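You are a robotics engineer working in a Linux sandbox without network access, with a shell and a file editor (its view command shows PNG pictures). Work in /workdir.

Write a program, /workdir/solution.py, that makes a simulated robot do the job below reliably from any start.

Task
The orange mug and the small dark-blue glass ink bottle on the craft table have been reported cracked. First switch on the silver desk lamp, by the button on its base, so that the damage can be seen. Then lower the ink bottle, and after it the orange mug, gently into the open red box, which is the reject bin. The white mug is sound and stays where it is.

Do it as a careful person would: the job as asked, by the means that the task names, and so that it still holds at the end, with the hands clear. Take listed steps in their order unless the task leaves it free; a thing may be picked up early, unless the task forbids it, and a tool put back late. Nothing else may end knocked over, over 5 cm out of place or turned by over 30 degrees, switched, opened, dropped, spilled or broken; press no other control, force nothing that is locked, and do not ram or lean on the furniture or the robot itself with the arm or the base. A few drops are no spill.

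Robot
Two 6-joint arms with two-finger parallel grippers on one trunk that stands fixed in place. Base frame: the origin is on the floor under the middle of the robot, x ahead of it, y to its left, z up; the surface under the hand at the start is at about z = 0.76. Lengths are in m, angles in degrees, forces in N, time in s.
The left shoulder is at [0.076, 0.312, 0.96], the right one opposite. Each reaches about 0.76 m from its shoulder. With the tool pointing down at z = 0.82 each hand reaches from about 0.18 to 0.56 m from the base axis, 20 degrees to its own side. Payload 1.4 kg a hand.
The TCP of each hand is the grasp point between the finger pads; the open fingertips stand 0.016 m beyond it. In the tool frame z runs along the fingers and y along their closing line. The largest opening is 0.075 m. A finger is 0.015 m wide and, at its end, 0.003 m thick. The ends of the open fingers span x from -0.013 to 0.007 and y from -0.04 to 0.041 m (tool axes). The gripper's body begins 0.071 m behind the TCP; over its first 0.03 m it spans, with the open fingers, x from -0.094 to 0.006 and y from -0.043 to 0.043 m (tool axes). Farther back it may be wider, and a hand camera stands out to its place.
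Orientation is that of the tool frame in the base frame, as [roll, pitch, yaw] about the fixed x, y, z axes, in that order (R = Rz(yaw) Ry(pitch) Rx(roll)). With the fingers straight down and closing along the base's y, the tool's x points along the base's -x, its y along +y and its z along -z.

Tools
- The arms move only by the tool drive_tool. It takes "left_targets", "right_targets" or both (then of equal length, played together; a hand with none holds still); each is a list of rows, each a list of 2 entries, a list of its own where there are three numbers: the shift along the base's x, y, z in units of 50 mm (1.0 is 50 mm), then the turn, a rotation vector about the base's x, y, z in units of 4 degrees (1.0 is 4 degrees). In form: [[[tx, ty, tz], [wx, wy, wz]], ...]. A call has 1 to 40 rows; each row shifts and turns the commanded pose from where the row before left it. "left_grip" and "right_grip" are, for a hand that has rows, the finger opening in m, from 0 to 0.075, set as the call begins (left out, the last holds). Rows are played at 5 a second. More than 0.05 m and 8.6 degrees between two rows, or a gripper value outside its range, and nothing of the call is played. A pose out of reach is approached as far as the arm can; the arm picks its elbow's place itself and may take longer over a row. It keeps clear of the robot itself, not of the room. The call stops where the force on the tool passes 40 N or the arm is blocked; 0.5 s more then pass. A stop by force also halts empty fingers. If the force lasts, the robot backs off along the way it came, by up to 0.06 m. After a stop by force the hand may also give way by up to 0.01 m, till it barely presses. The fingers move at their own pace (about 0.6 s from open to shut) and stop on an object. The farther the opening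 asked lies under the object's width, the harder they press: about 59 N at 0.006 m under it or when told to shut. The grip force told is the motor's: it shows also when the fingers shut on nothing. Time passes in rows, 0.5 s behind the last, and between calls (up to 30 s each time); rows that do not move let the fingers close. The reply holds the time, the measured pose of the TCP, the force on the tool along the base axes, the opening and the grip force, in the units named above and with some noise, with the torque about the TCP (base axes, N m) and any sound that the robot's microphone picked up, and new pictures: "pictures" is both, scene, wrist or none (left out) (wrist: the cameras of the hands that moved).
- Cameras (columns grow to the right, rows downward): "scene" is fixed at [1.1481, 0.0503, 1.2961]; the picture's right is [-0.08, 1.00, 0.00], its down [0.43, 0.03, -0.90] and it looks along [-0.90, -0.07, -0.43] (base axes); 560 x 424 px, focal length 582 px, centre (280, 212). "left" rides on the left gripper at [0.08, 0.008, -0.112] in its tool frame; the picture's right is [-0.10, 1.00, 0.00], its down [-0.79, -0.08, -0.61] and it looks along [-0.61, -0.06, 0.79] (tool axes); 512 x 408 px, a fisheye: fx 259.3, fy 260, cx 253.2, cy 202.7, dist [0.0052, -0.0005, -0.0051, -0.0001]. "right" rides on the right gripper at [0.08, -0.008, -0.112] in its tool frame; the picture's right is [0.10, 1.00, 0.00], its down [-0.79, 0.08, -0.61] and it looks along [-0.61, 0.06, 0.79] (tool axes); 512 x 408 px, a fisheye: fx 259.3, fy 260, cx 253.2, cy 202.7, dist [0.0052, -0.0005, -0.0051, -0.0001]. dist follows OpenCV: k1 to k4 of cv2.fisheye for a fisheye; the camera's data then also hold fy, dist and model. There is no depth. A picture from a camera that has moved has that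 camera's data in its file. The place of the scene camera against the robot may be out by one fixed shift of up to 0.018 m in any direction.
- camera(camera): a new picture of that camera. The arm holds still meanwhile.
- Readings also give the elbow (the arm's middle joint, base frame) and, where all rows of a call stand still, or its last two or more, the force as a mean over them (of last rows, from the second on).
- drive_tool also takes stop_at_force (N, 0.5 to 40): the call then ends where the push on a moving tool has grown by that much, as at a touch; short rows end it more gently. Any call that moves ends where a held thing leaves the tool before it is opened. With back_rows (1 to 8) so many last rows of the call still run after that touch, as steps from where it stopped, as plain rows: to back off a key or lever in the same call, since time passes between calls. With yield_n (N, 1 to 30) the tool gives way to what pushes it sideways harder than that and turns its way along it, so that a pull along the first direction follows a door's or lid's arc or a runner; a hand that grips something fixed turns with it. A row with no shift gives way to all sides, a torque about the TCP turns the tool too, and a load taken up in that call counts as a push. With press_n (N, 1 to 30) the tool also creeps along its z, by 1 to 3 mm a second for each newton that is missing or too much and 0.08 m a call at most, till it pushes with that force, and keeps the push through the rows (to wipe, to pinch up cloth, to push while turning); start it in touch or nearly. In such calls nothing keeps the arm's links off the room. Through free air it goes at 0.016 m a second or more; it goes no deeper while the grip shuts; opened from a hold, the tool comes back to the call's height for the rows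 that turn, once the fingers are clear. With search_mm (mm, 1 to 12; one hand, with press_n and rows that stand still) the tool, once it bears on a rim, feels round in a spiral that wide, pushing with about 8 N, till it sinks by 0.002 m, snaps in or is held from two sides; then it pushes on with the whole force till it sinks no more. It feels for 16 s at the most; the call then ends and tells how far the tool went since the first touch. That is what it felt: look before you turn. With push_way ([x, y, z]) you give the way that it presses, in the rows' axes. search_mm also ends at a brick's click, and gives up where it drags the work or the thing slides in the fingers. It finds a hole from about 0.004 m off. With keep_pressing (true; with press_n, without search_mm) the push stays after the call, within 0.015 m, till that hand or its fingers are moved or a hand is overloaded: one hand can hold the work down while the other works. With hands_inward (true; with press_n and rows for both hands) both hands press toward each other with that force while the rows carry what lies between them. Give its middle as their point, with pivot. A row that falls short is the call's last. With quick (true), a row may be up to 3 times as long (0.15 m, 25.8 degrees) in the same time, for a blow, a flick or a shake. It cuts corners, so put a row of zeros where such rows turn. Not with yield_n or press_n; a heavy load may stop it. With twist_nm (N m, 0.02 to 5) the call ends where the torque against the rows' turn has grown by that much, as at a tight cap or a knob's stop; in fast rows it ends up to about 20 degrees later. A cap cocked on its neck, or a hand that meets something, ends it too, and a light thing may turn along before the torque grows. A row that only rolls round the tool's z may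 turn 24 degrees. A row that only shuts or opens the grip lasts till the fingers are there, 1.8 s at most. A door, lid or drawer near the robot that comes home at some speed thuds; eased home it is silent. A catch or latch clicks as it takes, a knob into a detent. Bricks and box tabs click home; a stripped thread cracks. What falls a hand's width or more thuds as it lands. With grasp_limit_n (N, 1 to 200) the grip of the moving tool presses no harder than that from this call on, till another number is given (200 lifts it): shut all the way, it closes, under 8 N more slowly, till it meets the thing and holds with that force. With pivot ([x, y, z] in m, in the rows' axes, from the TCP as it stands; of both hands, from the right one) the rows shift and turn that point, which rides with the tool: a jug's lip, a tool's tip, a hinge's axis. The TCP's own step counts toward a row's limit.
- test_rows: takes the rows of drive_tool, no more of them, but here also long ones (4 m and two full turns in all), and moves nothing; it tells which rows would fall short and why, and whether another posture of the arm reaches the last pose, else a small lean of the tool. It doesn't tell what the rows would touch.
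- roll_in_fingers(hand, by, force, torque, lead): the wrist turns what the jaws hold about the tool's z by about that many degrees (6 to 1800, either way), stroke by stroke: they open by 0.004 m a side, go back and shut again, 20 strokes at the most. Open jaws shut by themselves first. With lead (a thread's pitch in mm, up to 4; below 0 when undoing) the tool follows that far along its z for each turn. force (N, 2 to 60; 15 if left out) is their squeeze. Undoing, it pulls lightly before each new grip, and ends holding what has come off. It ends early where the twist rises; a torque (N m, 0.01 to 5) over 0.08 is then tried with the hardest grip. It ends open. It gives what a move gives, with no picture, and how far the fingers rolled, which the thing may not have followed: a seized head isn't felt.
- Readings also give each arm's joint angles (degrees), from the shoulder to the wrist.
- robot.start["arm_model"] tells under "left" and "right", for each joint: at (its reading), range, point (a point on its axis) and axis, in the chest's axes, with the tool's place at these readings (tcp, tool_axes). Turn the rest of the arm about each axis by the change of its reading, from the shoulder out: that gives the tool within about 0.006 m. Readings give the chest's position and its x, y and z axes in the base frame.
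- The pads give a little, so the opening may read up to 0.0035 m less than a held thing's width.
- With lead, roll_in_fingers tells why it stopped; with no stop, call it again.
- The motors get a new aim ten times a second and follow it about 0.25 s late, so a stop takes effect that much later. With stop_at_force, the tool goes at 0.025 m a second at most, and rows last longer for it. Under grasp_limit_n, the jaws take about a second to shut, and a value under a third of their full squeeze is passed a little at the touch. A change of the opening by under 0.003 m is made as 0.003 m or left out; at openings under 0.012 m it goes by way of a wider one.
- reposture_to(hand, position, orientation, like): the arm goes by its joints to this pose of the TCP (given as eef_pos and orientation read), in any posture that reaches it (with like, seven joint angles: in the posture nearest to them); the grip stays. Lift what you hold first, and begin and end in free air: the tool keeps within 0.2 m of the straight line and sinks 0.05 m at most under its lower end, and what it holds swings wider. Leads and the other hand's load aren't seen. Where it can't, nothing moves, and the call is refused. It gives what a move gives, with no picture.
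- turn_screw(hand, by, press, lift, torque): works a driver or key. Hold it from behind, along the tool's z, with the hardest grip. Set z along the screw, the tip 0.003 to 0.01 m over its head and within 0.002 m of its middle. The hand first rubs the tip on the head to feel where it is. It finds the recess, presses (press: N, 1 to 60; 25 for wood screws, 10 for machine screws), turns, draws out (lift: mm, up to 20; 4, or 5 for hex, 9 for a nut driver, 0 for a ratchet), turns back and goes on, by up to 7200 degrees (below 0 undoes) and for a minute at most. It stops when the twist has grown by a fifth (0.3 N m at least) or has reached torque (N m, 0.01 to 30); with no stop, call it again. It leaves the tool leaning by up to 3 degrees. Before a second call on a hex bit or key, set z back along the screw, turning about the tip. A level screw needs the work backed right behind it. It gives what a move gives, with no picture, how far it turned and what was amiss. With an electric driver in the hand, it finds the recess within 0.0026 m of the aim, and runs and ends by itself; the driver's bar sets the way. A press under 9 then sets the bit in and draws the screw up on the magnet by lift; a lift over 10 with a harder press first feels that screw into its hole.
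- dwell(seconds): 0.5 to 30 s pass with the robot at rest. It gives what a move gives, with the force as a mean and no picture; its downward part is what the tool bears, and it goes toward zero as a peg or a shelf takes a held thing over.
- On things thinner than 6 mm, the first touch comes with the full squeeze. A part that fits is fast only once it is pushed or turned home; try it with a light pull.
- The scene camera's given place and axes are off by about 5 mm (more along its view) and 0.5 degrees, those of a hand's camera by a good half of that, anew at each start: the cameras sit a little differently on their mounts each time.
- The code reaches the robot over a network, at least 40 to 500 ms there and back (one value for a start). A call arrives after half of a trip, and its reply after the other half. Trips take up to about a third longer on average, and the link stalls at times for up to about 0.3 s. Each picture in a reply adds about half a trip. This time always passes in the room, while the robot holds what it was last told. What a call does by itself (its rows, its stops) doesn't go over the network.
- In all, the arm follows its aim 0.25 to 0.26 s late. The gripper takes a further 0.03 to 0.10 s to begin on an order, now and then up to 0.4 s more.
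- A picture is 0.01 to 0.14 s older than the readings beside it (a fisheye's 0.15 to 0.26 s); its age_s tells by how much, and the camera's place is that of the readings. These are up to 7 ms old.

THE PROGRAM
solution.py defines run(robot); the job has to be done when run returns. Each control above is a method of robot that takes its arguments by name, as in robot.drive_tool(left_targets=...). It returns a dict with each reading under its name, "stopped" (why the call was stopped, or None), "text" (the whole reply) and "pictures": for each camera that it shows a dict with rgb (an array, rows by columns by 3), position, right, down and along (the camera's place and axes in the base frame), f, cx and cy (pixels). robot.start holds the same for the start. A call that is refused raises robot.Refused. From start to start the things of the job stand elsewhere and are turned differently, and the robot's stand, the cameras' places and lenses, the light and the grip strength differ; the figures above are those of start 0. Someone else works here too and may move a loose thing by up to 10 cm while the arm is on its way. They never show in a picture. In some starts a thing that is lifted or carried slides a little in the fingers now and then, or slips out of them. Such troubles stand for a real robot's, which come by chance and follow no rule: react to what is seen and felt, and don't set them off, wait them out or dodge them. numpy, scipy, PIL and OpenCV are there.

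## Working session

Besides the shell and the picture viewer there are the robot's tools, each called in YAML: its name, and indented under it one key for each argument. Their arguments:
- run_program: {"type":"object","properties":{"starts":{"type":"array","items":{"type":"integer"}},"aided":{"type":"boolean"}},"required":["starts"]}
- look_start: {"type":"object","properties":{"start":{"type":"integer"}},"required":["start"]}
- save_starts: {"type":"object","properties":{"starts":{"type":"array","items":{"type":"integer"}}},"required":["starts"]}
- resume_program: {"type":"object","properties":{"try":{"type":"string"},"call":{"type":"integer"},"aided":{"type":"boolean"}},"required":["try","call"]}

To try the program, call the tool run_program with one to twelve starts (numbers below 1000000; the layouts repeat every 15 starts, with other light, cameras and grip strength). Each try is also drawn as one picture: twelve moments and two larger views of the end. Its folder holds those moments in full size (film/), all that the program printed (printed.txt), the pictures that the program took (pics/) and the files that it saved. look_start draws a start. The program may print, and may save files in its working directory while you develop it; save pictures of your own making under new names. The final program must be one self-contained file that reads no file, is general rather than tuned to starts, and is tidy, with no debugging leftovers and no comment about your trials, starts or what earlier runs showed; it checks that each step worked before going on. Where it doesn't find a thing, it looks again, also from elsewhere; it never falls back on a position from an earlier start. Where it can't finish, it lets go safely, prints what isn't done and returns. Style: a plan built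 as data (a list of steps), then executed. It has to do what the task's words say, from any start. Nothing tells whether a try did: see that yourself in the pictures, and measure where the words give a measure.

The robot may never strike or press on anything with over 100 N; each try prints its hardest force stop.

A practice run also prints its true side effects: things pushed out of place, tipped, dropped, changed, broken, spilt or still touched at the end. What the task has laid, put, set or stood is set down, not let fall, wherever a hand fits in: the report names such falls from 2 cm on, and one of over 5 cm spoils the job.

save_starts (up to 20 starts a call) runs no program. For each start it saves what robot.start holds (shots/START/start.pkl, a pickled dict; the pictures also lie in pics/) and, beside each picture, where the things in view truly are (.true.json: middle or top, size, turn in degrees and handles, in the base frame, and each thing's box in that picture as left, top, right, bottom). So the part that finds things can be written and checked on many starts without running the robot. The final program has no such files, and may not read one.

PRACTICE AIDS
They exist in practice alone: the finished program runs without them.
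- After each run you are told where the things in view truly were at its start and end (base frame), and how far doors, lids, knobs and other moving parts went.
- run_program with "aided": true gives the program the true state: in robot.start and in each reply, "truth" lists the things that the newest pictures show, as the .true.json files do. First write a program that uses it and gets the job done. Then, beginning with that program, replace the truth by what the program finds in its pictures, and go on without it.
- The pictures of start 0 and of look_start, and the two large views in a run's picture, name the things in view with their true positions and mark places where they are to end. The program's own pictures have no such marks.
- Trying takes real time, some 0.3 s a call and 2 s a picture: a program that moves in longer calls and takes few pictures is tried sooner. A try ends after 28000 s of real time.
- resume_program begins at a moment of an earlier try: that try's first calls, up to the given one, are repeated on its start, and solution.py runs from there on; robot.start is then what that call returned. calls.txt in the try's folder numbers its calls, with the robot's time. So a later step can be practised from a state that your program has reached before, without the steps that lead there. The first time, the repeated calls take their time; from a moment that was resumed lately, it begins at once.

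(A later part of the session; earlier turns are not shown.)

```bash
cd /workdir; cat src/a_geometry.py src/b_view.py
```

```text
"""Switch the desk lamp on, then lower the ink bottle and the orange mug into the red box.

The left hand presses the lamp's button and the right hand carries. Things are found by fitting
their shapes to the hand cameras' pictures; the same fit tells how far each hand truly is from its
readings. Poses are chosen for reach and clearance, and each step is checked before the next.
Lengths are in metres, angles in radians.
"""
from collections import namedtuple

import cv2
import numpy as np
from scipy.ndimage import gaussian_filter1d, map_coordinates
from scipy.spatial.transform import Rotation

DEG = np.pi / 180
UP = np.array([0.0, 0.0, 1.0])
TABLE = 0.76
OPEN = 0.075

BOX_HALF, BOX_HEIGHT, BOX_WALL = 0.085, 0.08, 0.004
MUG_RADIUS, MUG_HEIGHT, MUG_WALL = 0.035, 0.09, 0.005
BOTTLE_RADIUS, BOTTLE_HEIGHT = 0.0255, 0.07
BUTTON = np.array([0.056, 0.0, 0.025])  # middle of its top; the lamp's x points to the button
FINGERTIP = np.array([0.004, 0.0, 0.016])  # the corner that leads when the tool leans


class Trouble(Exception):
    """A step cannot be carried on as begun."""


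# ---------------------------------------------------------------- geometry

class Pose(namedtuple("Pose", "axes origin")):
    """A rigid pose, or an array of them."""

    def __matmul__(self, other):
        return Pose(self.axes @ other.axes, self.point(other.origin))

    def point(self, local):
        return (self.axes @ np.asarray(local, float)[..., None])[..., 0] + self.origin

    def points(self, local):
        return local @ np.swapaxes(self.axes, -1, -2) + self.origin[..., None, :]

    def inverse(self):
        back = np.swapaxes(self.axes, -1, -2)
        return Pose(back, -(back @ self.origin[..., None])[..., 0])

    def shifted(self, shift):
        return Pose(self.axes, self.origin + shift)

    def moved(self, step):
        """Turned about its origin by step[:3] and shifted by step[3:]."""
        return Pose(turn(step[:3]) @ self.axes, self.origin + step[3:])

    def step_to(self, other):
        angle = Rotation.from_matrix(other.axes @ self.axes.T).as_rotvec()
        return np.r_[angle, other.origin - self.origin]

    def pick(self, index):
        return Pose(self.axes[index], self.origin[index])


def stack(poses):
    return Pose(*map(np.array, zip(*poses)))


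def extent(step):
    """The length of a step, with its turn counted a third of a metre out."""
    return max(np.linalg.norm(step[3:]), np.linalg.norm(step[:3]) / 3)


def turn(vector):
    return Rotation.from_rotvec(vector).as_matrix()


def yawed(angle):
    return turn(np.multiply.outer(angle, UP))


def unit(vectors):
    return vectors / (np.linalg.norm(vectors, axis=-1, keepdims=True) + 1e-12)


def bearing(vector):
    return np.arctan2(vector[..., 1], vector[..., 0])


def tool_axes(heading, lean):
    """Fingers down, leaning toward the heading, with a level closing line."""
    return yawed(heading) @ turn(np.multiply.outer(lean, [0, -1, 0])) @ np.diag([-1.0, 1.0, -1.0])


def grid(*ranges):
    return np.stack(np.meshgrid(*ranges, indexing="ij"), -1).reshape(-1, len(ranges))


def lathe(*rings, sides=32):
    """Points on level circles, each given as (radius, height)."""
    a = np.arange(sides) * 2 * np.pi / sides
    return np.vstack([np.c_[r * np.cos(a), r * np.sin(a), np.full(sides, z)] for r, z in rings])


def rod(start, end, radius):
    ball = radius * lathe((0.5, -0.87), (0.87, -0.5), (1, 0), (0.87, 0.5), (0.5, 0.87), sides=12)
    return np.vstack([ball + start, ball + end])


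def finger(side, gap, levels, across=2):
    """Points round a finger's cross-sections at the given tool z."""
    far = np.interp(levels, [-0.055, -0.04, -0.02, 0.016], [-0.096, -0.064, -0.04, -0.008])
    thick = np.interp(levels, [-0.06, -0.03, 0.0, 0.016], [0.027, 0.015, 0.0055, 0.0023])
    face = gap / 2 + 0.0005
    return np.vstack([grid(np.linspace(x, 0.0068, across), [side * face, side * (face + t)], [z])
                      for x, t, z in zip(far, thick, levels)])


# Each thing is a stack of convex parts, lowest first, with the colour class that marks them.
SHAPES = {
    "box": [("red", grid([-BOX_HALF, BOX_HALF], [-BOX_HALF, BOX_HALF], [0, BOX_HEIGHT]))],
    "mug": [("orange", lathe((0.0305, 0), (0.0333, 0.003), (MUG_RADIUS, 0.089), (0.034, MUG_HEIGHT)))],
    "bottle": [("dark", lathe((0.023, 0), (BOTTLE_RADIUS, 0.002), (BOTTLE_RADIUS, 0.008))),
               (None, lathe((BOTTLE_RADIUS, 0.008), (BOTTLE_RADIUS, 0.04))),
               ("dark", lathe((BOTTLE_RADIUS, 0.04), (BOTTLE_RADIUS, 0.042), (0.0135, 0.055))),
               ("dark", lathe((0.0155, 0.055), (0.0155, BOTTLE_HEIGHT)))],
    "lamp": [("metal", lathe((0.0775, 0.018), sides=64)),
             ("spot", lathe((0.0075, -0.0065), (0.0075, 0)) + BUTTON),
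             (None, lathe((0.017, 0.025), (0.02, 0.07)))],
}
HANDLE = np.array([[0.035, 0, 0.025], [0.0575, 0, 0.025], [0.067, 0, 0.036],
                   [0.067, 0, 0.064], [0.0575, 0, 0.075], [0.035, 0, 0.075]])
COVERS = dict(SHAPES, mug=SHAPES["mug"] + [(None, rod(a, b, 0.0055)) for a, b in zip(HANDLE, HANDLE[1:])])


# ---------------------------------------------------------------- one picture

def disc(radius):
    return cv2.getStructuringElement(cv2.MORPH_ELLIPSE, (2 * radius + 1, 2 * radius + 1))


def sample(image, pixels):
    return map_coordinates(image, [pixels[..., 1], pixels[..., 0]], order=1)


def blobs(mask):
    """Middle, area and bounding size of a mask's patches, largest first."""
    _, _, stats, middles = cv2.connectedComponentsWithStats(mask.astype(np.uint8))
    order = np.argsort(-stats[1:, 4]) + 1
    return [(middles[k], stats[k, 4], stats[k, 2:4]) for k in order if stats[k, 4] >= 10]


def camera_pose(picture):
    axes = np.array([picture["right"], picture["down"], picture["along"]], float).T
    return Pose(Rotation.from_matrix(axes).as_matrix(), np.array(picture["position"], float))


class View:
    """A hand camera's picture. All points and poses here are in the camera's frame."""

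    def __init__(self, picture, tool, gap):
        self.focal = np.array([picture["f"], picture.get("fy", picture["f"])])
        self.centre = np.array([picture["cx"], picture["cy"]])
        self.bend = np.r_[np.asarray(picture["dist"])[::-1], 1.0]
        self.rgb = np.asarray(picture["rgb"], np.float32)
        self.size = self.rgb.shape[:2]
        self.blind = self.hand_mask(tool, gap)
        self.classify(camera_pose(picture).inverse())

    def project(self, points):
        off = np.hypot(points[..., 0], points[..., 1]) + 1e-9
        angle = np.arctan2(off, points[..., 2])
        scale = angle * np.polyval(self.bend, np.minimum(angle, 1.5) ** 2) / off
        return self.centre + self.focal * points[..., :2] * scale[..., None]

    def ray(self, pixel):
        flat = (pixel - self.centre) / self.focal
        angle = bent = np.linalg.norm(flat)
        for _ in range(4):
            angle = bent / np.polyval(self.bend, angle ** 2)
        return np.r_[np.sin(angle) * unit(flat), np.cos(angle)]

    def hand_mask(self, tool, gap):
        """The pixels taken up by the hand or lying outside the lens's circle."""
        parts = [(None, finger(side, gap, levels)) for side in (-1, 1)
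                 for levels in ([0.016, 0.0], [0.0, -0.03], [-0.03, -0.07])]
        blind = self.cover(parts, tool, 5)
        v, u = np.indices(self.size)
        blind |= v > self.project(tool.point([-0.09, 0, -0.04]))[1]
        blind |= np.hypot(u - self.centre[0], v - self.centre[1]) > 1.05 * self.focal[0]
        blind[:2] = blind[:, :2] = blind[:, -2:] = True
        return blind

    def classify(self, base):
        """Sort the pixels by colour, with the table top as the white."""
        spots = self.project(base.points(grid(np.arange(0.2, 0.7, 0.01), np.arange(-0.5, 0.4, 0.01), [TABLE])))
        spots = spots[sample((~self.blind).astype(np.float32), spots) > 0.99].astype(int)
        colours = self.rgb[spots[:, 1], spots[:, 0]] if len(spots) > 30 else self.rgb[~self.blind]
        level = colours.min(axis=1)
        colours = colours[level >= 0.6 * np.percentile(level, 90)]
        warmth = colours[:, 0] / (colours[:, 2] + 1)
        white = np.median(colours[warmth <= np.percentile(warmth, 60)], axis=0)
        self.colour = cv2.GaussianBlur(self.rgb, (0, 0), 0.7) / white.astype(np.float32)
        self.grey = self.colour.mean(axis=2)
        log = np.log(self.colour + 0.03)
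        redness, yellowness = log[..., 0] - log[..., 1], log[..., 1] - log[..., 2]
        red = (redness > 0.6) & (yellowness < 0.45 * redness) & (yellowness > -0.25)
        orange = (yellowness > 0.55) & (redness > 0.15) & (redness < 1.1 * yellowness) & ~red
        depth, apart = (cv2.distanceTransform(m.astype(np.uint8), cv2.DIST_L2, 3) for m in (orange, ~orange))
        orange |= (yellowness > 0.2) & (redness > 0.13) & ~red & (apart < 4 + 0.5 * depth.max())  # its sheen
        blue = (self.grey < 0.45) & (yellowness < -0.25)
        dark = blue | (self.grey < 0.45) & (np.abs(redness) < 0.35) & (yellowness < 0.3)
        around = cv2.morphologyEx(self.grey, cv2.MORPH_CLOSE, np.ones((33, 33), np.uint8))
        self.dip = np.where(red | orange, 1, self.grey / (around + 0.001))
        masks = {"red": red, "orange": orange, "dark": dark, "blue": blue, "spot": self.dip < 0.6}
        self.masks = {name: mask.astype(np.float32) for name, mask in masks.items()}

    def outline(self, points):
        """Evenly spaced points along the visible outline of a convex part."""
        ahead = unit(points.mean(axis=0))
        depth = points @ ahead
        if depth.min() < 0.005 or ahead[2] < -0.1:
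            return np.zeros((0, 3))
        across = unit(np.cross(ahead, [0.01, 1.0, 0.0]))
        flat = points @ np.c_[across, np.cross(ahead, across)] / depth[:, None]
        corners = cv2.convexHull(flat.astype(np.float32), returnPoints=False)[:, 0]
        ring = points[np.r_[corners, corners[0]]]
        run = np.r_[0, np.cumsum(np.linalg.norm(np.diff(unit(ring), axis=0), axis=1))]
        marks = np.linspace(0, run[-1], max(12, int(run[-1] * self.focal[0] / 2.5)), endpoint=False)
        return np.column_stack([np.interp(marks, run, ring[:, k]) for k in range(3)])

    def paint(self, parts, pose):
        """A picture of the parts' numbers (from 1), and each part's outline."""
        numbers = np.zeros(self.size, np.uint8)
        outlines = [self.outline(pose.points(points)) for _, points in parts]
        from_below = pose.inverse().origin[2] < 0.02
        for k in range(len(parts))[::-1 if from_below else 1]:
            if len(outlines[k]):
                corners = np.round(self.project(outlines[k]) * 16).astype(np.int32)
                cv2.fillPoly(numbers, [corners], k + 1, shift=4)
        return numbers, outlines

    def cover(self, parts, pose, margin=3):
        return cv2.dilate(self.paint(parts, pose)[0], disc(margin)) > 0

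    def ring_support(self, rings, hidden):
        """How well the picture's edges run along each closed ring of points (up to 1)."""
        pixels = self.project(rings)
        tangents = unit(np.roll(pixels, -1, -2) - np.roll(pixels, 1, -2))
        down, right = (sample(g, pixels) for g in np.gradient(cv2.GaussianBlur(self.grey, (0, 0), 1.0)))
        across = np.abs(right * tangents[..., 1] - down * tangents[..., 0])
        along = np.abs(right * tangents[..., 0] + down * tangents[..., 1])
        clear = sample((~hidden).astype(np.float32), pixels)
        support = (np.tanh(across / 0.03) - np.tanh(along / 0.03)) * clear
        return support.sum(axis=-1) / np.maximum(clear.sum(axis=-1), 0.7 * clear.shape[-1])

    def match(self, parts, pose, hidden, reach):
        """Slide a shape over the picture: how well it fits at best (up to 1), the pixel shift
        there, and the share of it that is in sight."""
        colour = next(c for c, _ in parts[::-1] if c)
        numbers = self.paint(parts, pose)[0]
        marked = np.array([False] + [c == colour for c, _ in parts])[numbers]
        area = np.count_nonzero(numbers)
        if area < 20:
            return 0.0, np.zeros(2), 0.0
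        near = cv2.dilate(numbers, disc(int(np.clip(0.12 * area ** 0.5, 3, 10))))
        x, y, w, h = cv2.boundingRect(near)
        inner = marked[y:y + h, x:x + w].astype(np.float32)
        outer = (near[y:y + h, x:x + w] > 0) - inner

        def overlap(image, template):
            window = np.pad(image, reach)[y:y + h + 2 * reach, x:x + w + 2 * reach]
            return cv2.matchTemplate(window, template, cv2.TM_CCORR)

        known = (~hidden).astype(np.float32)
        found = self.masks[colour] * known
        in_sight = overlap(known, inner)
        score = overlap(found, inner) / (np.maximum(in_sight, 0.4 * inner.sum()) + overlap(found, outer) + 1)
        row, column = np.unravel_index(score.argmax(), score.shape)
        return score[row, column], np.array([column, row], float) - reach, in_sight[row, column] / (inner.sum() + 1)

    def edges(self, parts, pose, hidden, reach):
        """Pair outline points (in the thing's frame) with the picture's edges beside them.
        Gives points, edge pixels and edge normals, and how many points were tried."""
        numbers, outlines = self.paint(parts, pose)
        numbers = np.pad(numbers, 1)
        colours = np.array([None] + [c for c, _ in parts])
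        offsets = np.arange(-reach - 2.5, reach + 2.6, 0.5)
        pairs, tried = [np.zeros((0, 7))], 0

        def number_at(pixels):
            u, v = np.clip(np.round(pixels).astype(int) + 1, 0, np.array(self.size[::-1]) + 1).T
            return numbers[v, u]

        for k, ((colour, _), ring) in enumerate(zip(parts, outlines)):
            if colour is None or not len(ring):
                continue
            pixels = self.project(ring)
            normals = unit(np.roll(pixels, -1, 0) - np.roll(pixels, 1, 0))[:, ::-1] * [1, -1]
            normals *= np.sign(np.sum(normals * (pixels - pixels.mean(axis=0))))
            keep = (number_at(pixels - 1.5 * normals) == k + 1) & (colours[number_at(pixels + 2.5 * normals)] != colour)
            lines = pixels[:, None] + offsets[:, None] * normals[:, None]
            clear = sample((~hidden).astype(np.float32), lines) > 0.99
            keep &= clear[:, len(offsets) // 2]
            tried += np.count_nonzero(keep)
            profile = np.stack([sample(self.colour[..., c], lines) for c in range(3)], -1)
            slope = np.linalg.norm(profile[:, 6:-4] - profile[:, 4:-6], axis=-1)
            worth = slope * (clear[:, :-10] & clear[:, 10:]) * np.exp(-0.5 * (offsets[5:-5] / reach) ** 2)
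            if colour in self.masks:
                inside = sample(self.masks[colour], lines)
                grey = profile.mean(axis=-1)
                brighter = (grey[:, 10:] > 1.4 * grey[:, :-10] + 0.04) & (colour in ("dark", "spot"))
                worth *= inside[:, 1:-9] * np.maximum(1 - inside[:, 10:], brighter)
            worth[:, 1:-1] *= (slope[:, 1:-1] >= slope[:, :-2]) & (slope[:, 1:-1] >= slope[:, 2:])
            best = worth[:, 1:-1].argmax(axis=1) + 1
            rows = np.arange(len(ring))
            before, peak, after = (slope[rows, best + d] for d in (-1, 0, 1))
            along = offsets[5:-5][best] + 0.25 * (after - before) / np.maximum(2 * peak - before - after, 1e-6)
            keep &= worth[rows, best] > 0.025
            pairs.append(np.c_[pose.inverse().points(ring), pixels + along[:, None] * normals, normals][keep])
        pairs = np.vstack(pairs)
        return pairs[:, :3], pairs[:, 3:5], pairs[:, 5:], tried

    def fit(self, prior, spread, poses_of, shapes, reaches, guess=None):
        """Refine a state and its covariance so that the shapes, placed by poses_of(state), lie on
        the picture's edges. Each shape is (parts, hidden pixels). Also gives the share of each
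        outline that was met."""
        state, information = prior if guess is None else guess, np.linalg.inv(spread)
        for reach in reaches:
            pairs = [self.edges(parts, pose, hidden, reach) for (parts, hidden), pose in zip(shapes, poses_of(state))]

            def misses(x):
                return np.concatenate([np.sum((self.project(pose.points(points)) - pixels) * normals, axis=1)
                                       for (points, pixels, normals, _), pose in zip(pairs, poses_of(x))])

            counts = [len(points) for points, *_ in pairs]
            trust = np.repeat([min(1.0, 30 / max(n, 1)) for n in counts], counts)
            for _ in range(2):
                miss = misses(state)
                slopes = np.column_stack([(misses(state + 1e-5 * e) - miss) / 1e-5 for e in np.eye(len(state))])
                weights = trust / (1 + (3 * miss / reach) ** 2)
                normal = information + slopes.T @ (weights[:, None] * slopes)
                state = state - np.linalg.solve(normal, slopes.T @ (weights * miss) + information @ (state - prior))
            close = np.split(np.abs(misses(state)) < 2, np.cumsum(counts)[:-1])
            met = [np.count_nonzero(c) / max(pair[3], 10) for c, pair in zip(close, pairs)]
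        return state, np.linalg.inv(normal), met
```

```bash
cd /workdir; cat src/c_arm.py src/d_scene.py
```

```text
# ---------------------------------------------------------------- one arm

OUT_OF_REACH = "hand out of reach"


class Arm:
    """An arm's readings, kinematics and motions. Poses given to it are true poses: `error` is
    the step from the read pose of the tool to the true one."""

    FRICTION = np.array([0.25, 0.55, 0.55, 0.4, 0.42, 0.3]) * DEG  # how far joints trail their aim
    STIFFNESS = np.array([80, 80, 80, 10, 10, 10])  # N m to the radian
    STRAIGHTEST_ELBOW = 24 * DEG

    def __init__(self, robot, side):
        self.robot, self.side = robot, side
        start = robot.start
        model = start["arm_model"][side]
        chest = Pose(np.array(start["chest axes"], float).T, np.array(start["chest position"], float))
        self.live = [k for k, (low, high) in enumerate(model["range"]) if high > low]
        self.rest = np.array(model["at"])[self.live] * DEG
        self.limits = np.array(model["range"])[self.live].T * DEG
        self.limits[0, 2] = self.STRAIGHTEST_ELBOW
        self.pivots = chest.points(np.array(model["point"])[self.live])
        self.hinges = unit(np.array(model["axis"])[self.live] @ chest.axes.T)
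        tool = Rotation.from_matrix(np.array(model["tool_axes"]).T).as_matrix()
        self.rest_tool = chest @ Pose(tool, np.array(model["tcp"]))
        self.error = np.zeros(6)
        self.held, self.hold = None, None  # the thing in the fingers and its pose in the tool's frame
        self.sag = self.bare_sag = np.zeros(6)  # how far joints rest from their aim, friction apart
        self.sag_gain = 0.5
        self.sounds = []
        self.read(start)
        self.command = self.reading
        self.stated_mount = self.mount = self.reading.inverse() @ camera_pose(start["pictures"][side])

    def read(self, reply):
        angles = Rotation.from_euler("xyz", reply[self.side + "_orientation"], degrees=True)
        self.reading = Pose(angles.as_matrix(), np.array(reply[self.side + "_eef_pos"], float))
        self.joints = np.array(reply[self.side + "_joint angles"])[self.live] * DEG
        self.gap = reply[self.side + "_finger_gap"]

    @property
    def pose(self):
        return self.reading.moved(self.error)

    def outward(self, point):
        """The heading from the shoulder to a point."""
        return bearing(point - self.pivots[0])

    def forward(self, joints):
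        """The tool's pose and the joints' points and axes."""
        chain = Pose(np.eye(3), np.zeros(3))
        points, axes = [], []
        for k, (pivot, hinge) in enumerate(zip(self.pivots, self.hinges)):
            swing = turn(np.multiply.outer(joints[..., k] - self.rest[k], hinge))
            chain = chain @ Pose(swing, pivot - swing @ pivot)
            points.append(chain.point(pivot))
            axes.append(chain.axes @ hinge)
        return chain @ self.rest_tool, np.stack(points, -2), np.stack(axes, -2)

    def solve(self, goal, rounds=16):
        """Joint angles for poses as read, and by how much they miss."""
        joints = np.broadcast_to(self.joints, goal.origin.shape[:-1] + (6,))
        for _ in range(rounds):
            tool, points, axes = self.forward(joints)
            twist = 0.5 * np.cross(tool.axes, goal.axes, axis=-2).sum(axis=-1)
            miss = np.concatenate([0.2 * twist, goal.origin - tool.origin], -1)
            slopes = np.concatenate([0.2 * axes, np.cross(axes, tool.origin[..., None, :] - points)], -1)
            normal = slopes @ np.swapaxes(slopes, -1, -2) + 1e-4 * np.eye(6)
            change = np.linalg.solve(normal, slopes @ miss[..., None])[..., 0]
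            change /= np.maximum(1, np.abs(change).max(axis=-1, keepdims=True) / 0.5)
            joints = np.clip(joints + change, *self.limits)
        return joints, np.linalg.norm(miss, axis=-1)

    def drive(self, aims, grip=None, pause=2, **options):
        """Play a list of commanded poses, then pause for some rows. Gives the reason for a stop."""
        aims = [self.command] + aims + (aims[-1:] or [self.command]) * pause
        if grip is not None:
            options[self.side + "_grip"] = float(np.clip(grip, 0, OPEN))
        for first in range(0, len(aims) - 1, 40):
            part = aims[first:first + 41]
            steps = [a.step_to(b) for a, b in zip(part, part[1:])]
            rows = [[(s[3:] / 0.05).tolist(), (s[:3] / (4 * DEG)).tolist()] for s in steps]
            reply = self.robot.drive_tool(**{self.side + "_targets": rows}, **options)
            self.read(reply)
            self.sounds += [line for line in reply["text"].splitlines() if line.startswith("heard")]
            stop = reply["stopped"] or (OUT_OF_REACH if OUT_OF_REACH in reply["text"] else None)
            self.command = self.reading if stop else part[-1]
            if self.held and (self.gap < GRIPS[self.held].least_gap or "left the tool" in (stop or "")):
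                lost = self.held
                self.unload()
                raise Trouble(f"the {lost} slipped out of the fingers")
            if stop:
                return stop
        return None

    @staticmethod
    def line(start, end, pace):
        """Poses from start to end that ease in and out; pace is the mean length of a row."""
        step = start.step_to(end)
        count = int(extent(step) / pace) + 1
        return [start.moved(step * (1 - np.cos(np.pi * (k + 1) / count)) / 2) for k in range(count)]

    def led(self, pose, joints, lead):
        """The aim that lies beyond a pose by these joint angles."""
        return pose.moved(self.forward(joints)[0].step_to(self.forward(joints + lead)[0]))

    def move(self, goal, pace=0.01, **options):
        """Go straight to a pose, with each joint's aim leading by its friction and its sag."""
        aim = goal.moved(-self.error)
        step = self.reading.step_to(aim)
        step *= min(1, 0.03 / (extent(step) + 1e-9))
        marks = [self.reading, self.reading.moved(step), aim.moved(-step), aim, self.command]
        now, early, late, wanted, pulled = self.solve(stack(marks))[0]
        ways = [np.sign(change) * (np.abs(change) > 0.1 * DEG) for change in (early - now, wanted - late)]
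        slack = np.clip(pulled - now - self.sag, -self.FRICTION, self.FRICTION)
        first, last = (self.sag + np.where(way, way * self.FRICTION, slack) for way in ways)
        start, end = self.led(self.reading, now, first), self.led(aim, wanted, last)
        stop = self.drive(self.line(self.command, start, 0.015) + self.line(start, end, pace), **options)
        if not stop:
            short = wanted - self.solve(self.reading)[0]
            self.sag = self.sag + np.where(ways[1], self.sag_gain * np.clip(short, -3 * DEG, 3 * DEG), 0)
            self.sag_gain = max(0.25, self.sag_gain * 0.65)
        return stop

    def settle(self, goal, within):
        """Move to a pose and take out what is left over, unless something is in the way."""
        for attempt in range(3):
            if self.distance(goal) < within or (attempt and self.distance(goal) > 0.02):
                break
            stop = self.move(goal)
            if stop:
                return stop
        return None

    def push(self, point, force):
        """Bear straight down with a point of the tool, by bending each joint's spring for its
        share of the force. Gives how far the point sank."""
        joints = self.solve(self.reading)[0]
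        tool, pivots, hinges = self.forward(joints)
        torques = np.cross(hinges, tool.point(point) - pivots) @ -UP * force
        lead = self.sag + torques / self.STIFFNESS + np.tanh(torques / 0.1) * self.FRICTION
        height = self.reading.point(point)[2]
        self.drive(self.line(self.command, self.led(self.reading, joints, lead), 0.008))
        return height - self.reading.point(point)[2]

    def load(self, name, hold):
        self.held, self.hold, self.bare_sag, self.sag_gain = name, hold, self.sag, 0.9

    def unload(self):
        self.held, self.sag = None, self.bare_sag

    def grip(self, gap, **options):
        self.drive([], grip=gap, pause=6, **options)

    def distance(self, goal):
        return np.linalg.norm(goal.origin - self.pose.origin)

    def view(self):
        """A new picture, and the tool's read pose that goes with it."""
        picture = self.robot.camera(camera=self.side)["pictures"][self.side]
        return View(picture, self.mount.inverse(), self.gap), camera_pose(picture) @ self.stated_mount.inverse()

    def calibrate_mount(self):
        """Find where the camera truly sits, from the open fingertips in its picture."""
        view, _ = self.view()
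        tips = [("dark", finger(side, self.gap, [0.016, 0.0])) for side in (-1, 1)]
        tool = self.stated_mount.inverse()
        shift, _, (met,) = view.fit(np.zeros(3), np.eye(3) * 0.003 ** 2, lambda x: [tool.shifted(x)],
                                    [(tips, np.zeros(view.size, bool))], [8, 5, 3, 2])
        if met > 0.45:
            self.mount = tool.shifted(shift).inverse()
        return met > 0.45


# ---------------------------------------------------------------- what stands where

HEIGHTS = {"box": BOX_HEIGHT, "mug": MUG_HEIGHT, "bottle": BOTTLE_HEIGHT, "lamp": 0.04}
SEED_COLOURS = {"box": "red", "mug": "orange", "bottle": "blue"}
TURNS = {"box": np.arange(-40, 50, 10) * DEG, "mug": [0.0], "bottle": [0.0]}
ALL_ROUND = np.arange(0, 360, 4) * DEG
FARTHEST_MOVE = 0.16
BOX_OPENING = [(None, grid([-0.08, 0.08], [-0.08, 0.08], [BOX_HEIGHT]))]
FLOOR = TABLE + BOX_WALL


def on_level(view, camera, pixel, level):
    """Where a pixel's ray meets a level plane within the arms' range, else None."""
    ray = camera.axes @ view.ray(pixel)
    if ray[2] < -0.15:
        point = camera.origin + ray * (level - camera.origin[2]) / ray[2]
        if 0.15 < point[0] < 0.8 and abs(point[1]) < 0.65:
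            return point
    return None


class Scene:
    """A Kalman filter over both hands' errors and each thing's place (x, y, yaw)."""

    SLOTS = {"left": slice(0, 6), "right": slice(6, 12), "box": slice(12, 15),
             "mug": slice(15, 18), "bottle": slice(18, 21), "lamp": slice(21, 24)}

    def __init__(self):
        self.state = np.zeros(24)
        self.spread = np.diag(([3 * DEG] * 3 + [0.006] * 3) * 2 + [0.05, 0.05, 0.3] * 4) ** 2
        self.known = set()
        self.last_look = {}
        self.handle_votes = np.zeros(len(ALL_ROUND))

    def place(self, name):
        return self.state[self.SLOTS[name]]

    def in_box(self, name, place=None):
        if name == "box" or "box" not in self.known or (place is None and name not in self.known):
            return False
        place = self.place(name) if place is None else place
        return np.abs(self.pose("box").inverse().point([place[0], place[1], 0])[:2]).max() < BOX_HALF

    def pose(self, name, place=None):
        x, y, yaw = place = self.place(name) if place is None else place
        return Pose(yawed(yaw), np.array([x, y, FLOOR if self.in_box(name, place) else TABLE]))

    def middle(self, name, place=None):
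        return self.pose(name, place).point(UP * HEIGHTS[name] / 2)

    def restart(self, name, place, doubt=0.05):
        """Take a thing to be newly put at about this place."""
        slot = self.SLOTS[name]
        self.state[slot] = place
        self.spread[slot, :] = self.spread[:, slot] = 0
        self.spread[slot, slot] = np.diag([doubt, doubt, 0.3]) ** 2
        self.known.add(name)
        if name == "mug":
            self.handle_votes = 0.01 * np.cos(ALL_ROUND - place[2])

    def move_box(self, place):
        """Take the box to have been moved here with all that is in it."""
        move = self.pose("box", place) @ self.pose("box").inverse()
        for name in [name for name in self.known if self.in_box(name)]:
            pose = move @ self.pose(name)
            self.restart(name, np.r_[pose.origin[:2], bearing(pose.axes[:, 0])])
        self.restart("box", place)

    def loosen(self, name, doubts):
        self.spread[self.SLOTS[name], self.SLOTS[name]] += np.diag(doubts) ** 2

    def hidden(self, view, camera, name, places, blind):
        """The pixels in which other things may cover this one."""
        hidden, into = blind.copy(), camera.inverse()
        if name not in places:
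            return hidden
        away = {n: np.linalg.norm(self.middle(n, p) - camera.origin) for n, p in places.items()}
        for other, place in places.items():
            pose = into @ self.pose(other, place)
            if other == "box" and self.in_box(name, places[name]):
                hidden |= view.cover(SHAPES["box"], pose) & ~view.cover(BOX_OPENING, pose, 0)
            elif other != "lamp" and (away[other] < away[name] or (name == "box" and self.in_box(other, place))):
                hidden |= view.cover(COVERS[other], pose)
        return hidden

    def slide(self, view, camera, name, place, hidden, reach):
        """The best match near a place: its score, its place and the share in sight."""
        into = camera.inverse()
        score, shift, sight = view.match(SHAPES[name], into @ self.pose(name, place), hidden, reach)
        middle = self.middle(name, place)
        point = on_level(view, camera, view.project(into.point(middle)) + shift, middle[2])
        return (0.0, place, sight) if point is None else (score, np.r_[point[:2], place[2]], sight)

    def search(self, view, camera, name, place, hidden, reach):
        """Like slide, but over all turns too; the given turn is kept unless another fits better."""
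        _, place, _ = self.slide(view, camera, name, place, hidden, reach)
        tries = [self.slide(view, camera, name, place + [0, 0, extra], hidden, 10) for extra in TURNS[name]]
        return tries[np.argmax([t[0] + 0.01 * (extra == 0) for t, extra in zip(tries, TURNS[name])])]

    def find(self, view, camera, name, hidden, blind):
        """How well and where the picture shows a thing, first trying where it was."""
        best = (0.0, None, 0.0)
        if name in self.known:
            near = self.search(view, camera, name, self.place(name).copy(), hidden, 30)
            if near[2] > (0.25 if name == "box" else 0.45):
                best = near
            if best[0] > 0.7:
                return best[:2]
        for pixel, _, _ in blobs(view.masks[SEED_COLOURS[name]] * ~blind)[:5]:
            point = on_level(view, camera, pixel, TABLE + HEIGHTS[name] / 2)
            if point is not None and self.may_be_at(name, point):
                found = self.search(view, camera, name, np.r_[point[:2], self.place(name)[2]], blind, 40)
                if found[0] > max(best[0] + 0.05, 0.6) and found[2] > 0.6:
                    best = found
        return best[:2]

    def may_be_at(self, name, point):
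        return name not in self.known or np.linalg.norm(point[:2] - self.place(name)[:2]) < FARTHEST_MOVE

    def find_handle(self, view, camera, hidden):
        """Turn the mug to where the pictures so far show its handle best."""
        mug = camera.inverse() @ Pose(np.eye(3), self.pose("mug").origin)
        line = np.vstack([np.linspace(a, b, 4, endpoint=False) for a, b in zip(HANDLE, HANDLE[1:])])
        pixels = view.project(mug.points(line @ yawed(-ALL_ROUND)))
        clear = sample((~(hidden | view.cover(SHAPES["mug"], mug, 2))).astype(np.float32), pixels)
        votes = np.mean((sample(view.masks["orange"], pixels) - 0.4) * clear, axis=1)
        self.handle_votes = 0.85 * self.handle_votes + gaussian_filter1d(votes, 1, mode="wrap")
        self.place("mug")[2] = ALL_ROUND[self.handle_votes.argmax()]

    def button_like(self, view, camera, hidden, darkness):
        """The places of round dark spots that have the button's size."""
        for pixel, area, size in blobs((view.dip < darkness) & ~hidden):
            button = on_level(view, camera, pixel, TABLE + BUTTON[2] - 0.003)
            if button is not None and area > 0.6 * size.prod() and size.max() < 1.8 * size.min():
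                radius = 0.0075 * view.focal[0] / np.linalg.norm(button - camera.origin)
                if 0.55 < area / (np.pi * radius ** 2) < 1.8 and self.may_be_at("lamp", button):
                    yield button

    def find_lamp(self, view, camera, hidden):
        """Look for the button where it was, or else for one with the edge of the base round it."""
        for darkness in (0.52, 0.42, 0.64) if "lamp" in self.known else ():
            for button in self.button_like(view, camera, hidden, darkness):
                shift = (button - self.pose("lamp").point(BUTTON)) * [1, 1, 0]
                if np.linalg.norm(shift) < 0.012:
                    return 1.0, self.place("lamp") + shift
        rings = (SHAPES["lamp"][0][1] - BUTTON + 0.003 * UP) @ yawed(-ALL_ROUND)
        scales = np.arange(0.88, 1.13, 0.03)[:, None, None, None]
        best, place = 0.0, None
        for darkness in (0.42, 0.52):
            for button in self.button_like(view, camera, hidden, darkness):
                around = (rings + scales * (button - camera.origin)) @ camera.axes
                support = view.ring_support(around, hidden).max(axis=0)
                if support.max() > best:
                    best, yaw = support.max(), ALL_ROUND[support.argmax()]
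                    place = np.r_[(button - yawed(yaw) @ BUTTON)[:2], yaw]
        return best + 0.22, place

    def has_moved(self, view, camera_at, name, place):
        """Whether a thing shows farther from its old place than the doubts about both allow."""
        def pixel(state):
            return view.project(camera_at(state).inverse().point(self.middle(name, state[self.SLOTS[name]])))

        expected = pixel(self.state)
        slopes = np.column_stack([(pixel(self.state + 1e-5 * e) - expected) / 1e-5 for e in np.eye(24)])
        off = view.project(camera_at(self.state).inverse().point(self.middle(name, place))) - expected
        return off @ np.linalg.solve(slopes @ self.spread @ slopes.T + 4 * np.eye(2), off) > 14

    def follow_hold(self, view, arm):
        """Measure how the held thing sits in the fingers; true if it was seen."""
        parts, pose = SHAPES[arm.held], arm.mount.inverse() @ arm.hold
        middle = pose.point(UP * HEIGHTS[arm.held] / 2)
        score, shift, _ = view.match(parts, pose, view.blind, 30)
        if score < 0.3:
            return False
        guess = np.r_[0, 0, 0, view.ray(view.project(middle) + shift) * np.linalg.norm(middle) - middle]
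        centred = Pose(pose.axes, middle)

        def posed(step):
            return [centred.moved(step) @ centred.inverse() @ pose]

        step, _, (met,) = view.fit(np.zeros(6), np.diag([0.15] * 3 + [0.01] * 3) ** 2, posed,
                                   [(parts, view.blind)], [14, 10, 6, 4, 2.5], guess)
        if met > 0.4:
            arm.hold = arm.mount @ posed(step)[0]
        return met > 0.4

    def look(self, arm, follow=True):
        """Take a picture with a hand's camera and update from it. Gives the names of what it showed."""
        view, reading = arm.view()
        way = np.linalg.norm(reading.origin - self.last_look.get(arm.side, reading.origin))
        self.last_look[arm.side] = reading.origin
        self.loosen(arm.side, [(0.15 + 2 * way) * DEG] * 3 + [0.001 + 0.02 * way] * 3)
        for name in SHAPES:
            self.loosen(name, [0.0007, 0.0007, 0.01])

        def camera_at(state):
            return reading.moved(state[self.SLOTS[arm.side]]) @ arm.mount

        seen, blind = set(), view.blind
        if arm.held:
            if follow and self.follow_hold(view, arm):
                seen.add(arm.held)
            blind = blind | view.cover(COVERS[arm.held], arm.mount.inverse() @ arm.hold, 5)

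        camera = camera_at(self.state)
        found, sure = {}, set()

        def hidden_for(name):
            return self.hidden(view, camera, name, {n: self.place(n) for n in self.known} | found, blind)

        for name in SHAPES:
            if name != arm.held and (name != "lamp" or arm.side == "left"):
                hidden = hidden_for(name)
                score, place = (self.find_lamp(view, camera, hidden) if name == "lamp"
                                else self.find(view, camera, name, hidden, blind))
                if score > 0.55:
                    found[name] = place
                if score > 0.7 and name == "box" and name in self.known and self.has_moved(view, camera_at, name, place):
                    self.move_box(place)
                if score > 0.85:
                    sure.add(name)
        hidden = {name: hidden_for(name) for name in found}
        before = self.state, self.spread, self.known
        while found:
            self.state, self.spread, self.known = (item.copy() for item in before)
            for name, place in found.items():
                place[2] = self.place(name)[2] + (place[2] - self.place(name)[2] + np.pi) % (2 * np.pi) - np.pi
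                if (name not in self.known or abs(place[2] - self.place(name)[2]) > 12 * DEG
                        or self.has_moved(view, camera_at, name, place)):
                    self.restart(name, place)
            guess = self.state.copy()
            for name, place in found.items():
                guess[self.SLOTS[name]] = place

            def posed(state):
                into = camera_at(state).inverse()
                return [into @ self.pose(name, state[self.SLOTS[name]]) for name in found]

            self.state, self.spread, met = view.fit(self.state, self.spread, posed,
                                                    [(SHAPES[n], hidden[n]) for n in found], [7, 5, 3, 2], guess)
            met = np.add(met, [0.3 * (name in sure) for name in found])
            if min(met) > 0.4:
                break
            del found[list(found)[np.argmin(met)]]
        else:
            self.state, self.spread, self.known = before
        arm.error = self.state[self.SLOTS[arm.side]].copy()
        if "mug" in found:
            self.find_handle(view, camera_at(self.state), hidden["mug"])
        return seen | set(found)
```

```bash
cd /workdir; cat src/e_plan.py src/z_debug.py
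```

```text
# ---------------------------------------------------------------- choosing poses

# pad: the point between the pads, in the thing's frame, for a hand with heading 0 (either side).
Grip = namedtuple("Grip", "opening force pad leans hover least_gap most_gap")
GRIPS = {
    "bottle": Grip(OPEN, 20, (0.0, 0.0, 0.026), np.arange(10, 42, 4) * DEG, 0.06, 0.044, 0.057),
    "mug": Grip(0.038, 60, (0.0, 0.029, 0.069), np.arange(20, 58, 4) * DEG, 0.045, 0.002, 0.022),
}
PAD = np.array([-0.004, 0.0, 0.008])

# The lamp above its base as (start, end, radius), with y the way that its arm points.
LAMP_TURN = -147.4 * DEG
LAMP_RODS = [([0, 0, 0.03], [0, -0.048, 0.285], 0.018), ([0, -0.02, 0.07], [0, -0.04, 0.17], 0.008),
             ([0, -0.048, 0.285], [0, 0.17, 0.425], 0.018), ([0, 0.185, 0.43], [0, 0.2, 0.39], 0.035),
             ([0, 0.222, 0.345], [0, 0.215, 0.36], 0.07)]
STAND_MIDDLE, STAND_HALF = np.array([0.0, 0.0, 0.84]), np.array([0.163, 0.435, 0.031])


def to_rod(points, start, end, radius):
    axis = np.subtract(end, start)
    share = np.clip((points - start) @ axis / (axis @ axis), 0, 1)
    return np.linalg.norm(points - start - share[..., None] * axis, axis=-1) - radius


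def to_solid(*outsides):
    """Distance to a solid, from the distances beyond each of its pairs of faces."""
    outsides = np.stack(outsides)
    return np.linalg.norm(np.maximum(outsides, 0), axis=0) + np.minimum(outsides.max(axis=0), 0)


def to_thing(name, points):
    """Distance to a thing from points in its frame. "handle" is the mug's handle alone."""
    x, y, z = np.moveaxis(points, -1, 0)
    if name == "box":
        wall = to_solid(np.abs(x) - BOX_HALF, np.abs(y) - BOX_HALF) + BOX_WALL / 2
        return to_solid(np.abs(wall) - BOX_WALL / 2, z - BOX_HEIGHT)
    if name == "bottle":
        return np.minimum(to_solid(np.hypot(x, y) - BOTTLE_RADIUS, z - 0.05),
                          to_solid(np.hypot(x, y) - 0.016, z - BOTTLE_HEIGHT))
    if name == "lamp":
        points = points @ yawed(LAMP_TURN)
        return np.min([to_rod(points, *r) for r in LAMP_RODS], axis=0)
    if name == "lamp base":
        return to_solid(np.hypot(x, y) - 0.085, z - 0.025)
    handle = to_solid(np.abs(x - 0.054) - 0.02, np.abs(y) - 0.006, z - 0.081)
    return handle if name == "handle" else np.minimum(handle, to_solid(np.hypot(x, y) - MUG_RADIUS, z - MUG_HEIGHT))


def balls(points, radius):
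    return np.c_[points, np.full(len(points), radius)]


def hand_balls(gap):
    """The hand as balls (x, y, z, radius) in the tool's frame."""
    fingers = [finger(side, gap, [0.016, 0.004, -0.008, -0.02, -0.032, -0.044, -0.056, -0.07], 4) for side in (-1, 1)]
    return np.vstack([balls(np.vstack(fingers), 0.0),
                      balls(grid([-0.08, -0.044, -0.008], [-0.05, -0.025, 0, 0.025, 0.05], [-0.085]), 0.016),
                      balls(grid([-0.044, -0.075], [0], [-0.115, -0.15, -0.18]), 0.034),
                      balls(grid([0.0, 0.025, 0.05, 0.07], [0], [-0.13]), 0.014),
                      balls(grid([0.093], [-0.008, 0.008], [-0.128]), 0.02)])


def load_balls(name):
    """A carried thing as balls in its own frame."""
    if name == "bottle":
        return balls(lathe((BOTTLE_RADIUS, 0), (BOTTLE_RADIUS, 0.04), sides=16), 0.0)
    return np.vstack([balls(lathe(*[(MUG_RADIUS, z) for z in (0, 0.04, 0.075)], sides=20), 0.0),
                      balls(HANDLE, 0.006)])


def clearance(scene, arm, poses, gap, at=None):
    """For tool poses, the least room round the hand, its load and the forearm, and the least
    room of a joint to its limits (a millimetre to the degree). at names the thing being worked on."""
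    aims = Pose(turn(-arm.error[:3]) @ poses.axes, poses.origin - arm.error[3:])
    joints, miss = arm.solve(aims)
    slack = np.minimum(joints - arm.limits[0], arm.limits[1] - joints).min(axis=-1) / DEG * 0.001 - 3 * miss
    hand = hand_balls(gap)
    if arm.held:
        load = load_balls(arm.held)
        hand = np.vstack([hand, np.c_[arm.hold.points(load[:, :3]), load[:, 3]]])
    links = arm.forward(joints)[1]
    forearm = [links[:, 3] + share * (links[:, 2] - links[:, 3]) for share in (0, 0.2, 0.4, 0.6)]
    points = np.concatenate([poses.points(hand[:, :3]), np.stack(forearm, 1)], axis=1)
    room = np.minimum(to_solid(*np.moveaxis(np.abs(points - STAND_MIDDLE) - STAND_HALF, -1, 0)),
                      points[..., 2] - TABLE + 0.03)
    for name in scene.known - {arm.held}:
        local = scene.pose(name).inverse().points(points)
        solids = {"lamp": ["lamp"], "mug": ["handle"], "bottle": []}[name] if name == at else [name]
        for solid in solids + ["lamp base"] * (name == "lamp" != at):
            room = np.minimum(room, to_thing(solid, local))
    return (room - np.r_[hand[:, 3], [0.042] * 4]).min(axis=-1), slack


def best_pose(scene, arm, poses, gap, rise, merit, at=None, enough=0.02):
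    """The pose with the most room, there and on the way down to it, plus merit; and its room."""
    room, slack = clearance(scene, arm, poses, gap, at)
    score = np.minimum(room, enough) + 0.5 * np.minimum(slack, 0.025) + merit
    short = np.argsort(-score)[:150]
    room_above, slack_above = clearance(scene, arm, poses.pick(short).shifted(rise * UP), gap, at)
    room = np.minimum(np.minimum(room[short], room_above), 10 * slack[short] + 0.002)
    away = np.array([np.linalg.norm(arm.pose.step_to(poses.pick(k)) * [0.1, 0.1, 0.1, 1, 1, 0]) for k in short])
    score = np.minimum(room, enough) + 0.5 * np.minimum(np.minimum(slack[short], slack_above + 0.01), 0.025)
    best = np.argmax(score + merit[short] - 0.004 * np.tanh(away / 0.015))
    return poses.pick(short[best]), room[best]


def choose_press(scene, arm):
    button = scene.pose("lamp").point(BUTTON)
    turns, leans = grid(np.arange(-70, 80, 10) * DEG, np.arange(20, 45, 5) * DEG).T
    axes = tool_axes(np.round(arm.outward(button), 1) + turns, leans)
    merit = -0.01 * np.abs(turns) - 0.02 * leans
    return best_pose(scene, arm, Pose(axes, button - axes @ FINGERTIP), 0.0, 0.04, merit, "lamp", 0.035)


def grasp_pose(scene, name, headings, leans, sides):
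    """The bottle is taken round its body, the mug by its wall with one finger inside."""
    grip, axes = GRIPS[name], tool_axes(headings, leans)
    ahead = 0.03 * (leans - 21 * DEG) * (name == "mug")  # centres the slanted finger in the mug
    offsets = np.stack([ahead, sides * grip.pad[1], np.full_like(ahead, grip.pad[2])], -1)
    return Pose(axes, Pose(yawed(headings), scene.pose(name).origin).point(offsets) - axes @ PAD)


def choose_grasp(scene, arm, name):
    grip = GRIPS[name]
    turns, leans, sides = grid(np.arange(-60, 70, 10) * DEG, grip.leans, [-1, 1] if name == "mug" else [1]).T
    poses = grasp_pose(scene, name, np.round(arm.outward(scene.pose(name).origin), 1) + turns, leans, sides)
    merit = -0.006 * np.abs(turns) - 0.015 * leans
    return best_pose(scene, arm, poses, grip.opening, grip.hover, merit, name)


def upright(arm):
    """The tool's pose relative to the spot that its load stands upright on, at heading 0."""
    standing = arm.pose @ arm.hold
    level = turn(np.cross(standing.axes[:, 2], UP))
    axes = level @ arm.pose.axes
    axes = yawed(-bearing(np.cross(axes[:, 1], UP))) @ axes
    return Pose(axes, -axes @ arm.hold.origin)


def choose_spot(scene, arm):
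    """Where to set the load down in the box; the bottle leaves as much room as it can for the mug."""
    box = scene.pose("box")
    spots = np.arange(-0.042, 0.043, 0.007)
    options = grid(spots, spots, np.arange(-180, 180, 10) * DEG)
    turns = (scene.place("box")[2] + options[:, 2] - arm.outward(box.origin) + np.pi) % (2 * np.pi) - np.pi
    options, turns = options[np.abs(turns) < 75 * DEG], turns[np.abs(turns) < 75 * DEG]
    feet = box.points(np.c_[options[:, :2], np.full(len(options), BOX_WALL)])
    poses = Pose(yawed(arm.outward(box.origin) + turns), feet) @ upright(arm)
    merit = -0.002 * np.abs(turns)
    if arm.held == "bottle":
        merit += 0.25 * np.linalg.norm(np.abs(options[:, :2]) + 0.03, axis=1)
    return best_pose(scene, arm, poses, release_gap(arm), 0.04, merit, enough=0.016)


def release_gap(arm):
    return min(OPEN, arm.gap + (0.012 if arm.held == "bottle" else 0.016))


def choose_route(scene, arm, goal, at=None):
    """Waypoints to a pose: straight if there is room, else by way of higher or nearer places."""
    start = arm.pose
    step = start.step_to(goal)
    back = -yawed(arm.outward(start.origin + step[3:] / 2))[:, 0]
    routes = [[goal]]
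    for share, turned, up, near in grid([0, 0.5, 1], [0, 0.5, 1], [-0.06, 0, 0.05, 0.1], [0, 0.05, 0.1]):
        via = start.moved(np.r_[step[:3] * turned, step[3:] * share + up * UP + near * back])
        if via.origin[2] > min(start.origin[2], goal.origin[2]) - 0.001:
            routes.append([via, goal])

    def judge(route):
        legs = list(zip([start] + route, route))
        poses = [a.moved(a.step_to(b) * share) for a, b in legs for share in np.linspace(0, 1, 9)]
        room, slack = clearance(scene, arm, stack(poses), arm.gap, at)
        wanted = np.minimum(0.025, np.linspace(room[0], room[-1], len(room)))
        lack = np.max(wanted - room) + np.max(np.minimum(0.003, min(slack[0], slack[-1])) - slack).clip(0)
        return max(lack, 0), sum(np.linalg.norm(b.origin - a.origin) for a, b in legs)

    if judge(routes[0])[0] < 0.004:
        return routes[0]
    return min(routes, key=lambda route: np.dot(judge(route), [1, 0.03]))


# ---- debug hooks (development only)
import copy, pickle, time, builtins
def print(*a, **k):
    with open("log.txt", "a") as f: builtins.print(*a, **k, file=f)
    if str(a[0]).startswith(("Trouble", "Not done")): builtins.print(*a, **k)
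_DBG = dict(truth={}, looks=[], n=0)
def _true_places():
    T = _DBG["truth"]; P = {}
    for n, k in (("box", "open gift box"), ("mug", "gift mug"), ("bottle", "blue ink bottle")):
        if k in T:
            t = T[k]; a = t["yaw"] * DEG; c = np.array(t["centre"])
            if n == "mug": c = c - 0.0195 * np.array([np.cos(a), np.sin(a), 0])
            P[n] = np.r_[c[:2], a, c[2] - {"box": .04, "mug": .045, "bottle": .034}[n], t["tilt"]]
    if "desk lamp switch" in T and "desk lamp" in T:
        a = T["desk lamp"]["yaw"] * DEG + np.arctan2(-0.03, 0.047); b = np.array(T["desk lamp switch"]["centre"])
        P["lamp"] = np.r_[(b - yawed(a) @ BUTTON)[:2], a, TABLE, 0]
    return P
class _Robot:
    def __init__(s, r):
        s.r, s.start, s.Refused = r, r.start, r.Refused; s.note(r.start)
    def note(s, rep):
        for t in rep.get("truth") or []: _DBG["truth"][t["name"]] = t
    def camera(s, **k):
        rep = s.r.camera(**k); _DBG["n"] += 1; _DBG["cam"] = _DBG.get("cam", 0) + 1; s.note(rep); _DBG["pic"] = rep["pictures"][k["camera"]]; return rep
    def drive_tool(s, **k):
        rep = s.r.drive_tool(**k); _DBG["n"] += 1; s.note(rep); _DBG["rep"] = rep; return rep
_drive, _look, _run, _best = Arm.drive, Scene.look, run, best_pose
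def _d(self, aims, grip=None, pause=2, **o):
    import sys
    who = [sys._getframe(i).f_code.co_name for i in (1, 2, 3)]; goal = sys._getframe(1).f_locals.get("goal"); stop = "?"
    try:
        stop = _drive(self, aims, grip, pause, **o); return stop
    finally:
        r = _DBG["rep"]; heard = [l for l in r["text"].split("\n") if l.startswith("heard")]
        off = "" if goal is None else "off %s" % ((self.pose.origin - goal.origin) * 1000).round(1)
        print(f"#{_DBG['n']} t={r['clock']} {self.side[0]} {'<'.join(who)} at {self.pose.origin.round(3)} {off} gap {self.gap} F {r[self.side + '_force']} q3 {self.joints[2] / DEG:.0f} sag {(self.sag[1:4] / DEG).round(1)}",
              "foot %.1f" % ((((self.pose @ self.hold).points(load_balls(self.held)[:, :3])[:, 2].min()) - TABLE) * 1000) if self.held else "", (r["stopped"] or stop or "")[:75], *heard)
def _l(self, arm, **k):
    snap = copy.deepcopy(self.__dict__), {a: copy.deepcopy(b) for a, b in arm.__dict__.items() if a != "robot"}
    t0 = time.process_time(); seen = _look(self, arm, **k); P = _true_places(); out = []
    for n in sorted(seen):
        if n == arm.held:
            p = arm.pose @ arm.hold; e = p.origin - (P[n][[0, 1, 3]] if n in P else 0)
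            out.append(f"HELD {n} {(e * 1000).round(0)} tilt {np.arccos(min(1, p.axes[2, 2])) / DEG:.0f}/{P[n][4] if n in P else ''} in tool {(arm.hold.origin * 1000).round(0)}")
        elif n in P:
            e = self.place(n) - P[n][:3]; per = {"box": np.pi / 2, "bottle": 1e-9}.get(n, 2 * np.pi)
            out.append(f"{n}({e[0] * 1000:.0f},{e[1] * 1000:.0f},{((e[2] + per / 2) % per - per / 2) / DEG:.0f})" + (f"TILT{P[n][4]}" if P[n][4] > 3 else ""))
        else: out.append(f"{n}{(self.place(n) * [1000, 1000, 1 / DEG]).round(0)}")
    for n, p in P.items():
        old = _DBG.setdefault("old", {}).get(n)
        if old is not None and n != arm.held and np.linalg.norm(old[:2] - p[:2]) > 0.0025: out.append(f"TRULYMOVED {n} {((p - old)[:2] * 1000).round(0)} {(p - old)[2] / DEG:.0f}deg")
        _DBG["old"][n] = p
    print(f"#{_DBG['n']}   LOOK {arm.side[0]} err {(arm.error[:3] / DEG).round(1)} {(arm.error[3:] * 1000).round(0)}", *out, f"{time.process_time() - t0:.1f}s")
    pickle.dump(dict(scene=snap[0], arm=snap[1], k=k, pic=_DBG["pic"], truth=P, raw=copy.deepcopy(_DBG["truth"])) if 0 else dict(scene=snap[0], arm={a: (tuple(b) if isinstance(b, Pose) else b) for a, b in snap[1].items()}, k=k, pic={a: b for a, b in _DBG["pic"].items() if a != "rgb"}, truth=P, cam=_DBG["cam"]), open(f"look{_DBG['n']:03d}.pkl", "wb"))
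    return seen
def best_pose(scene, arm, poses, *a, **k):
    t0 = time.process_time(); p, room = _best(scene, arm, poses, *a, **k)
    print(f"      plan {p.origin.round(3)} heading {bearing(np.cross(p.axes[:, 1], UP)) / DEG:.0f} lean {np.arccos(-p.axes[2, 2]) / DEG:.0f} room {room * 1000:.0f} {time.process_time() - t0:.1f}s"); return p, room
_grip = Arm.grip
def _g(self, gap, **o):
    def note(tag):
        _DBG["robot"].camera(camera="scene"); P = _true_places()
        print("      TRUE", tag, *[f"{n} {(p[[0, 1, 3]] * 1000).round(0)} tilt {p[4]}" for n, p in P.items() if n != "lamp"])
    if _DBG["truth"] and gap > 0: note("before release")
    _grip(self, gap, **o)
    if _DBG["truth"] and gap > 0: note("after")
Arm.drive, Scene.look, Arm.grip = _d, _l, _g
def run(robot):
    _DBG['robot'] = _Robot(robot); _run(_DBG['robot'])
```

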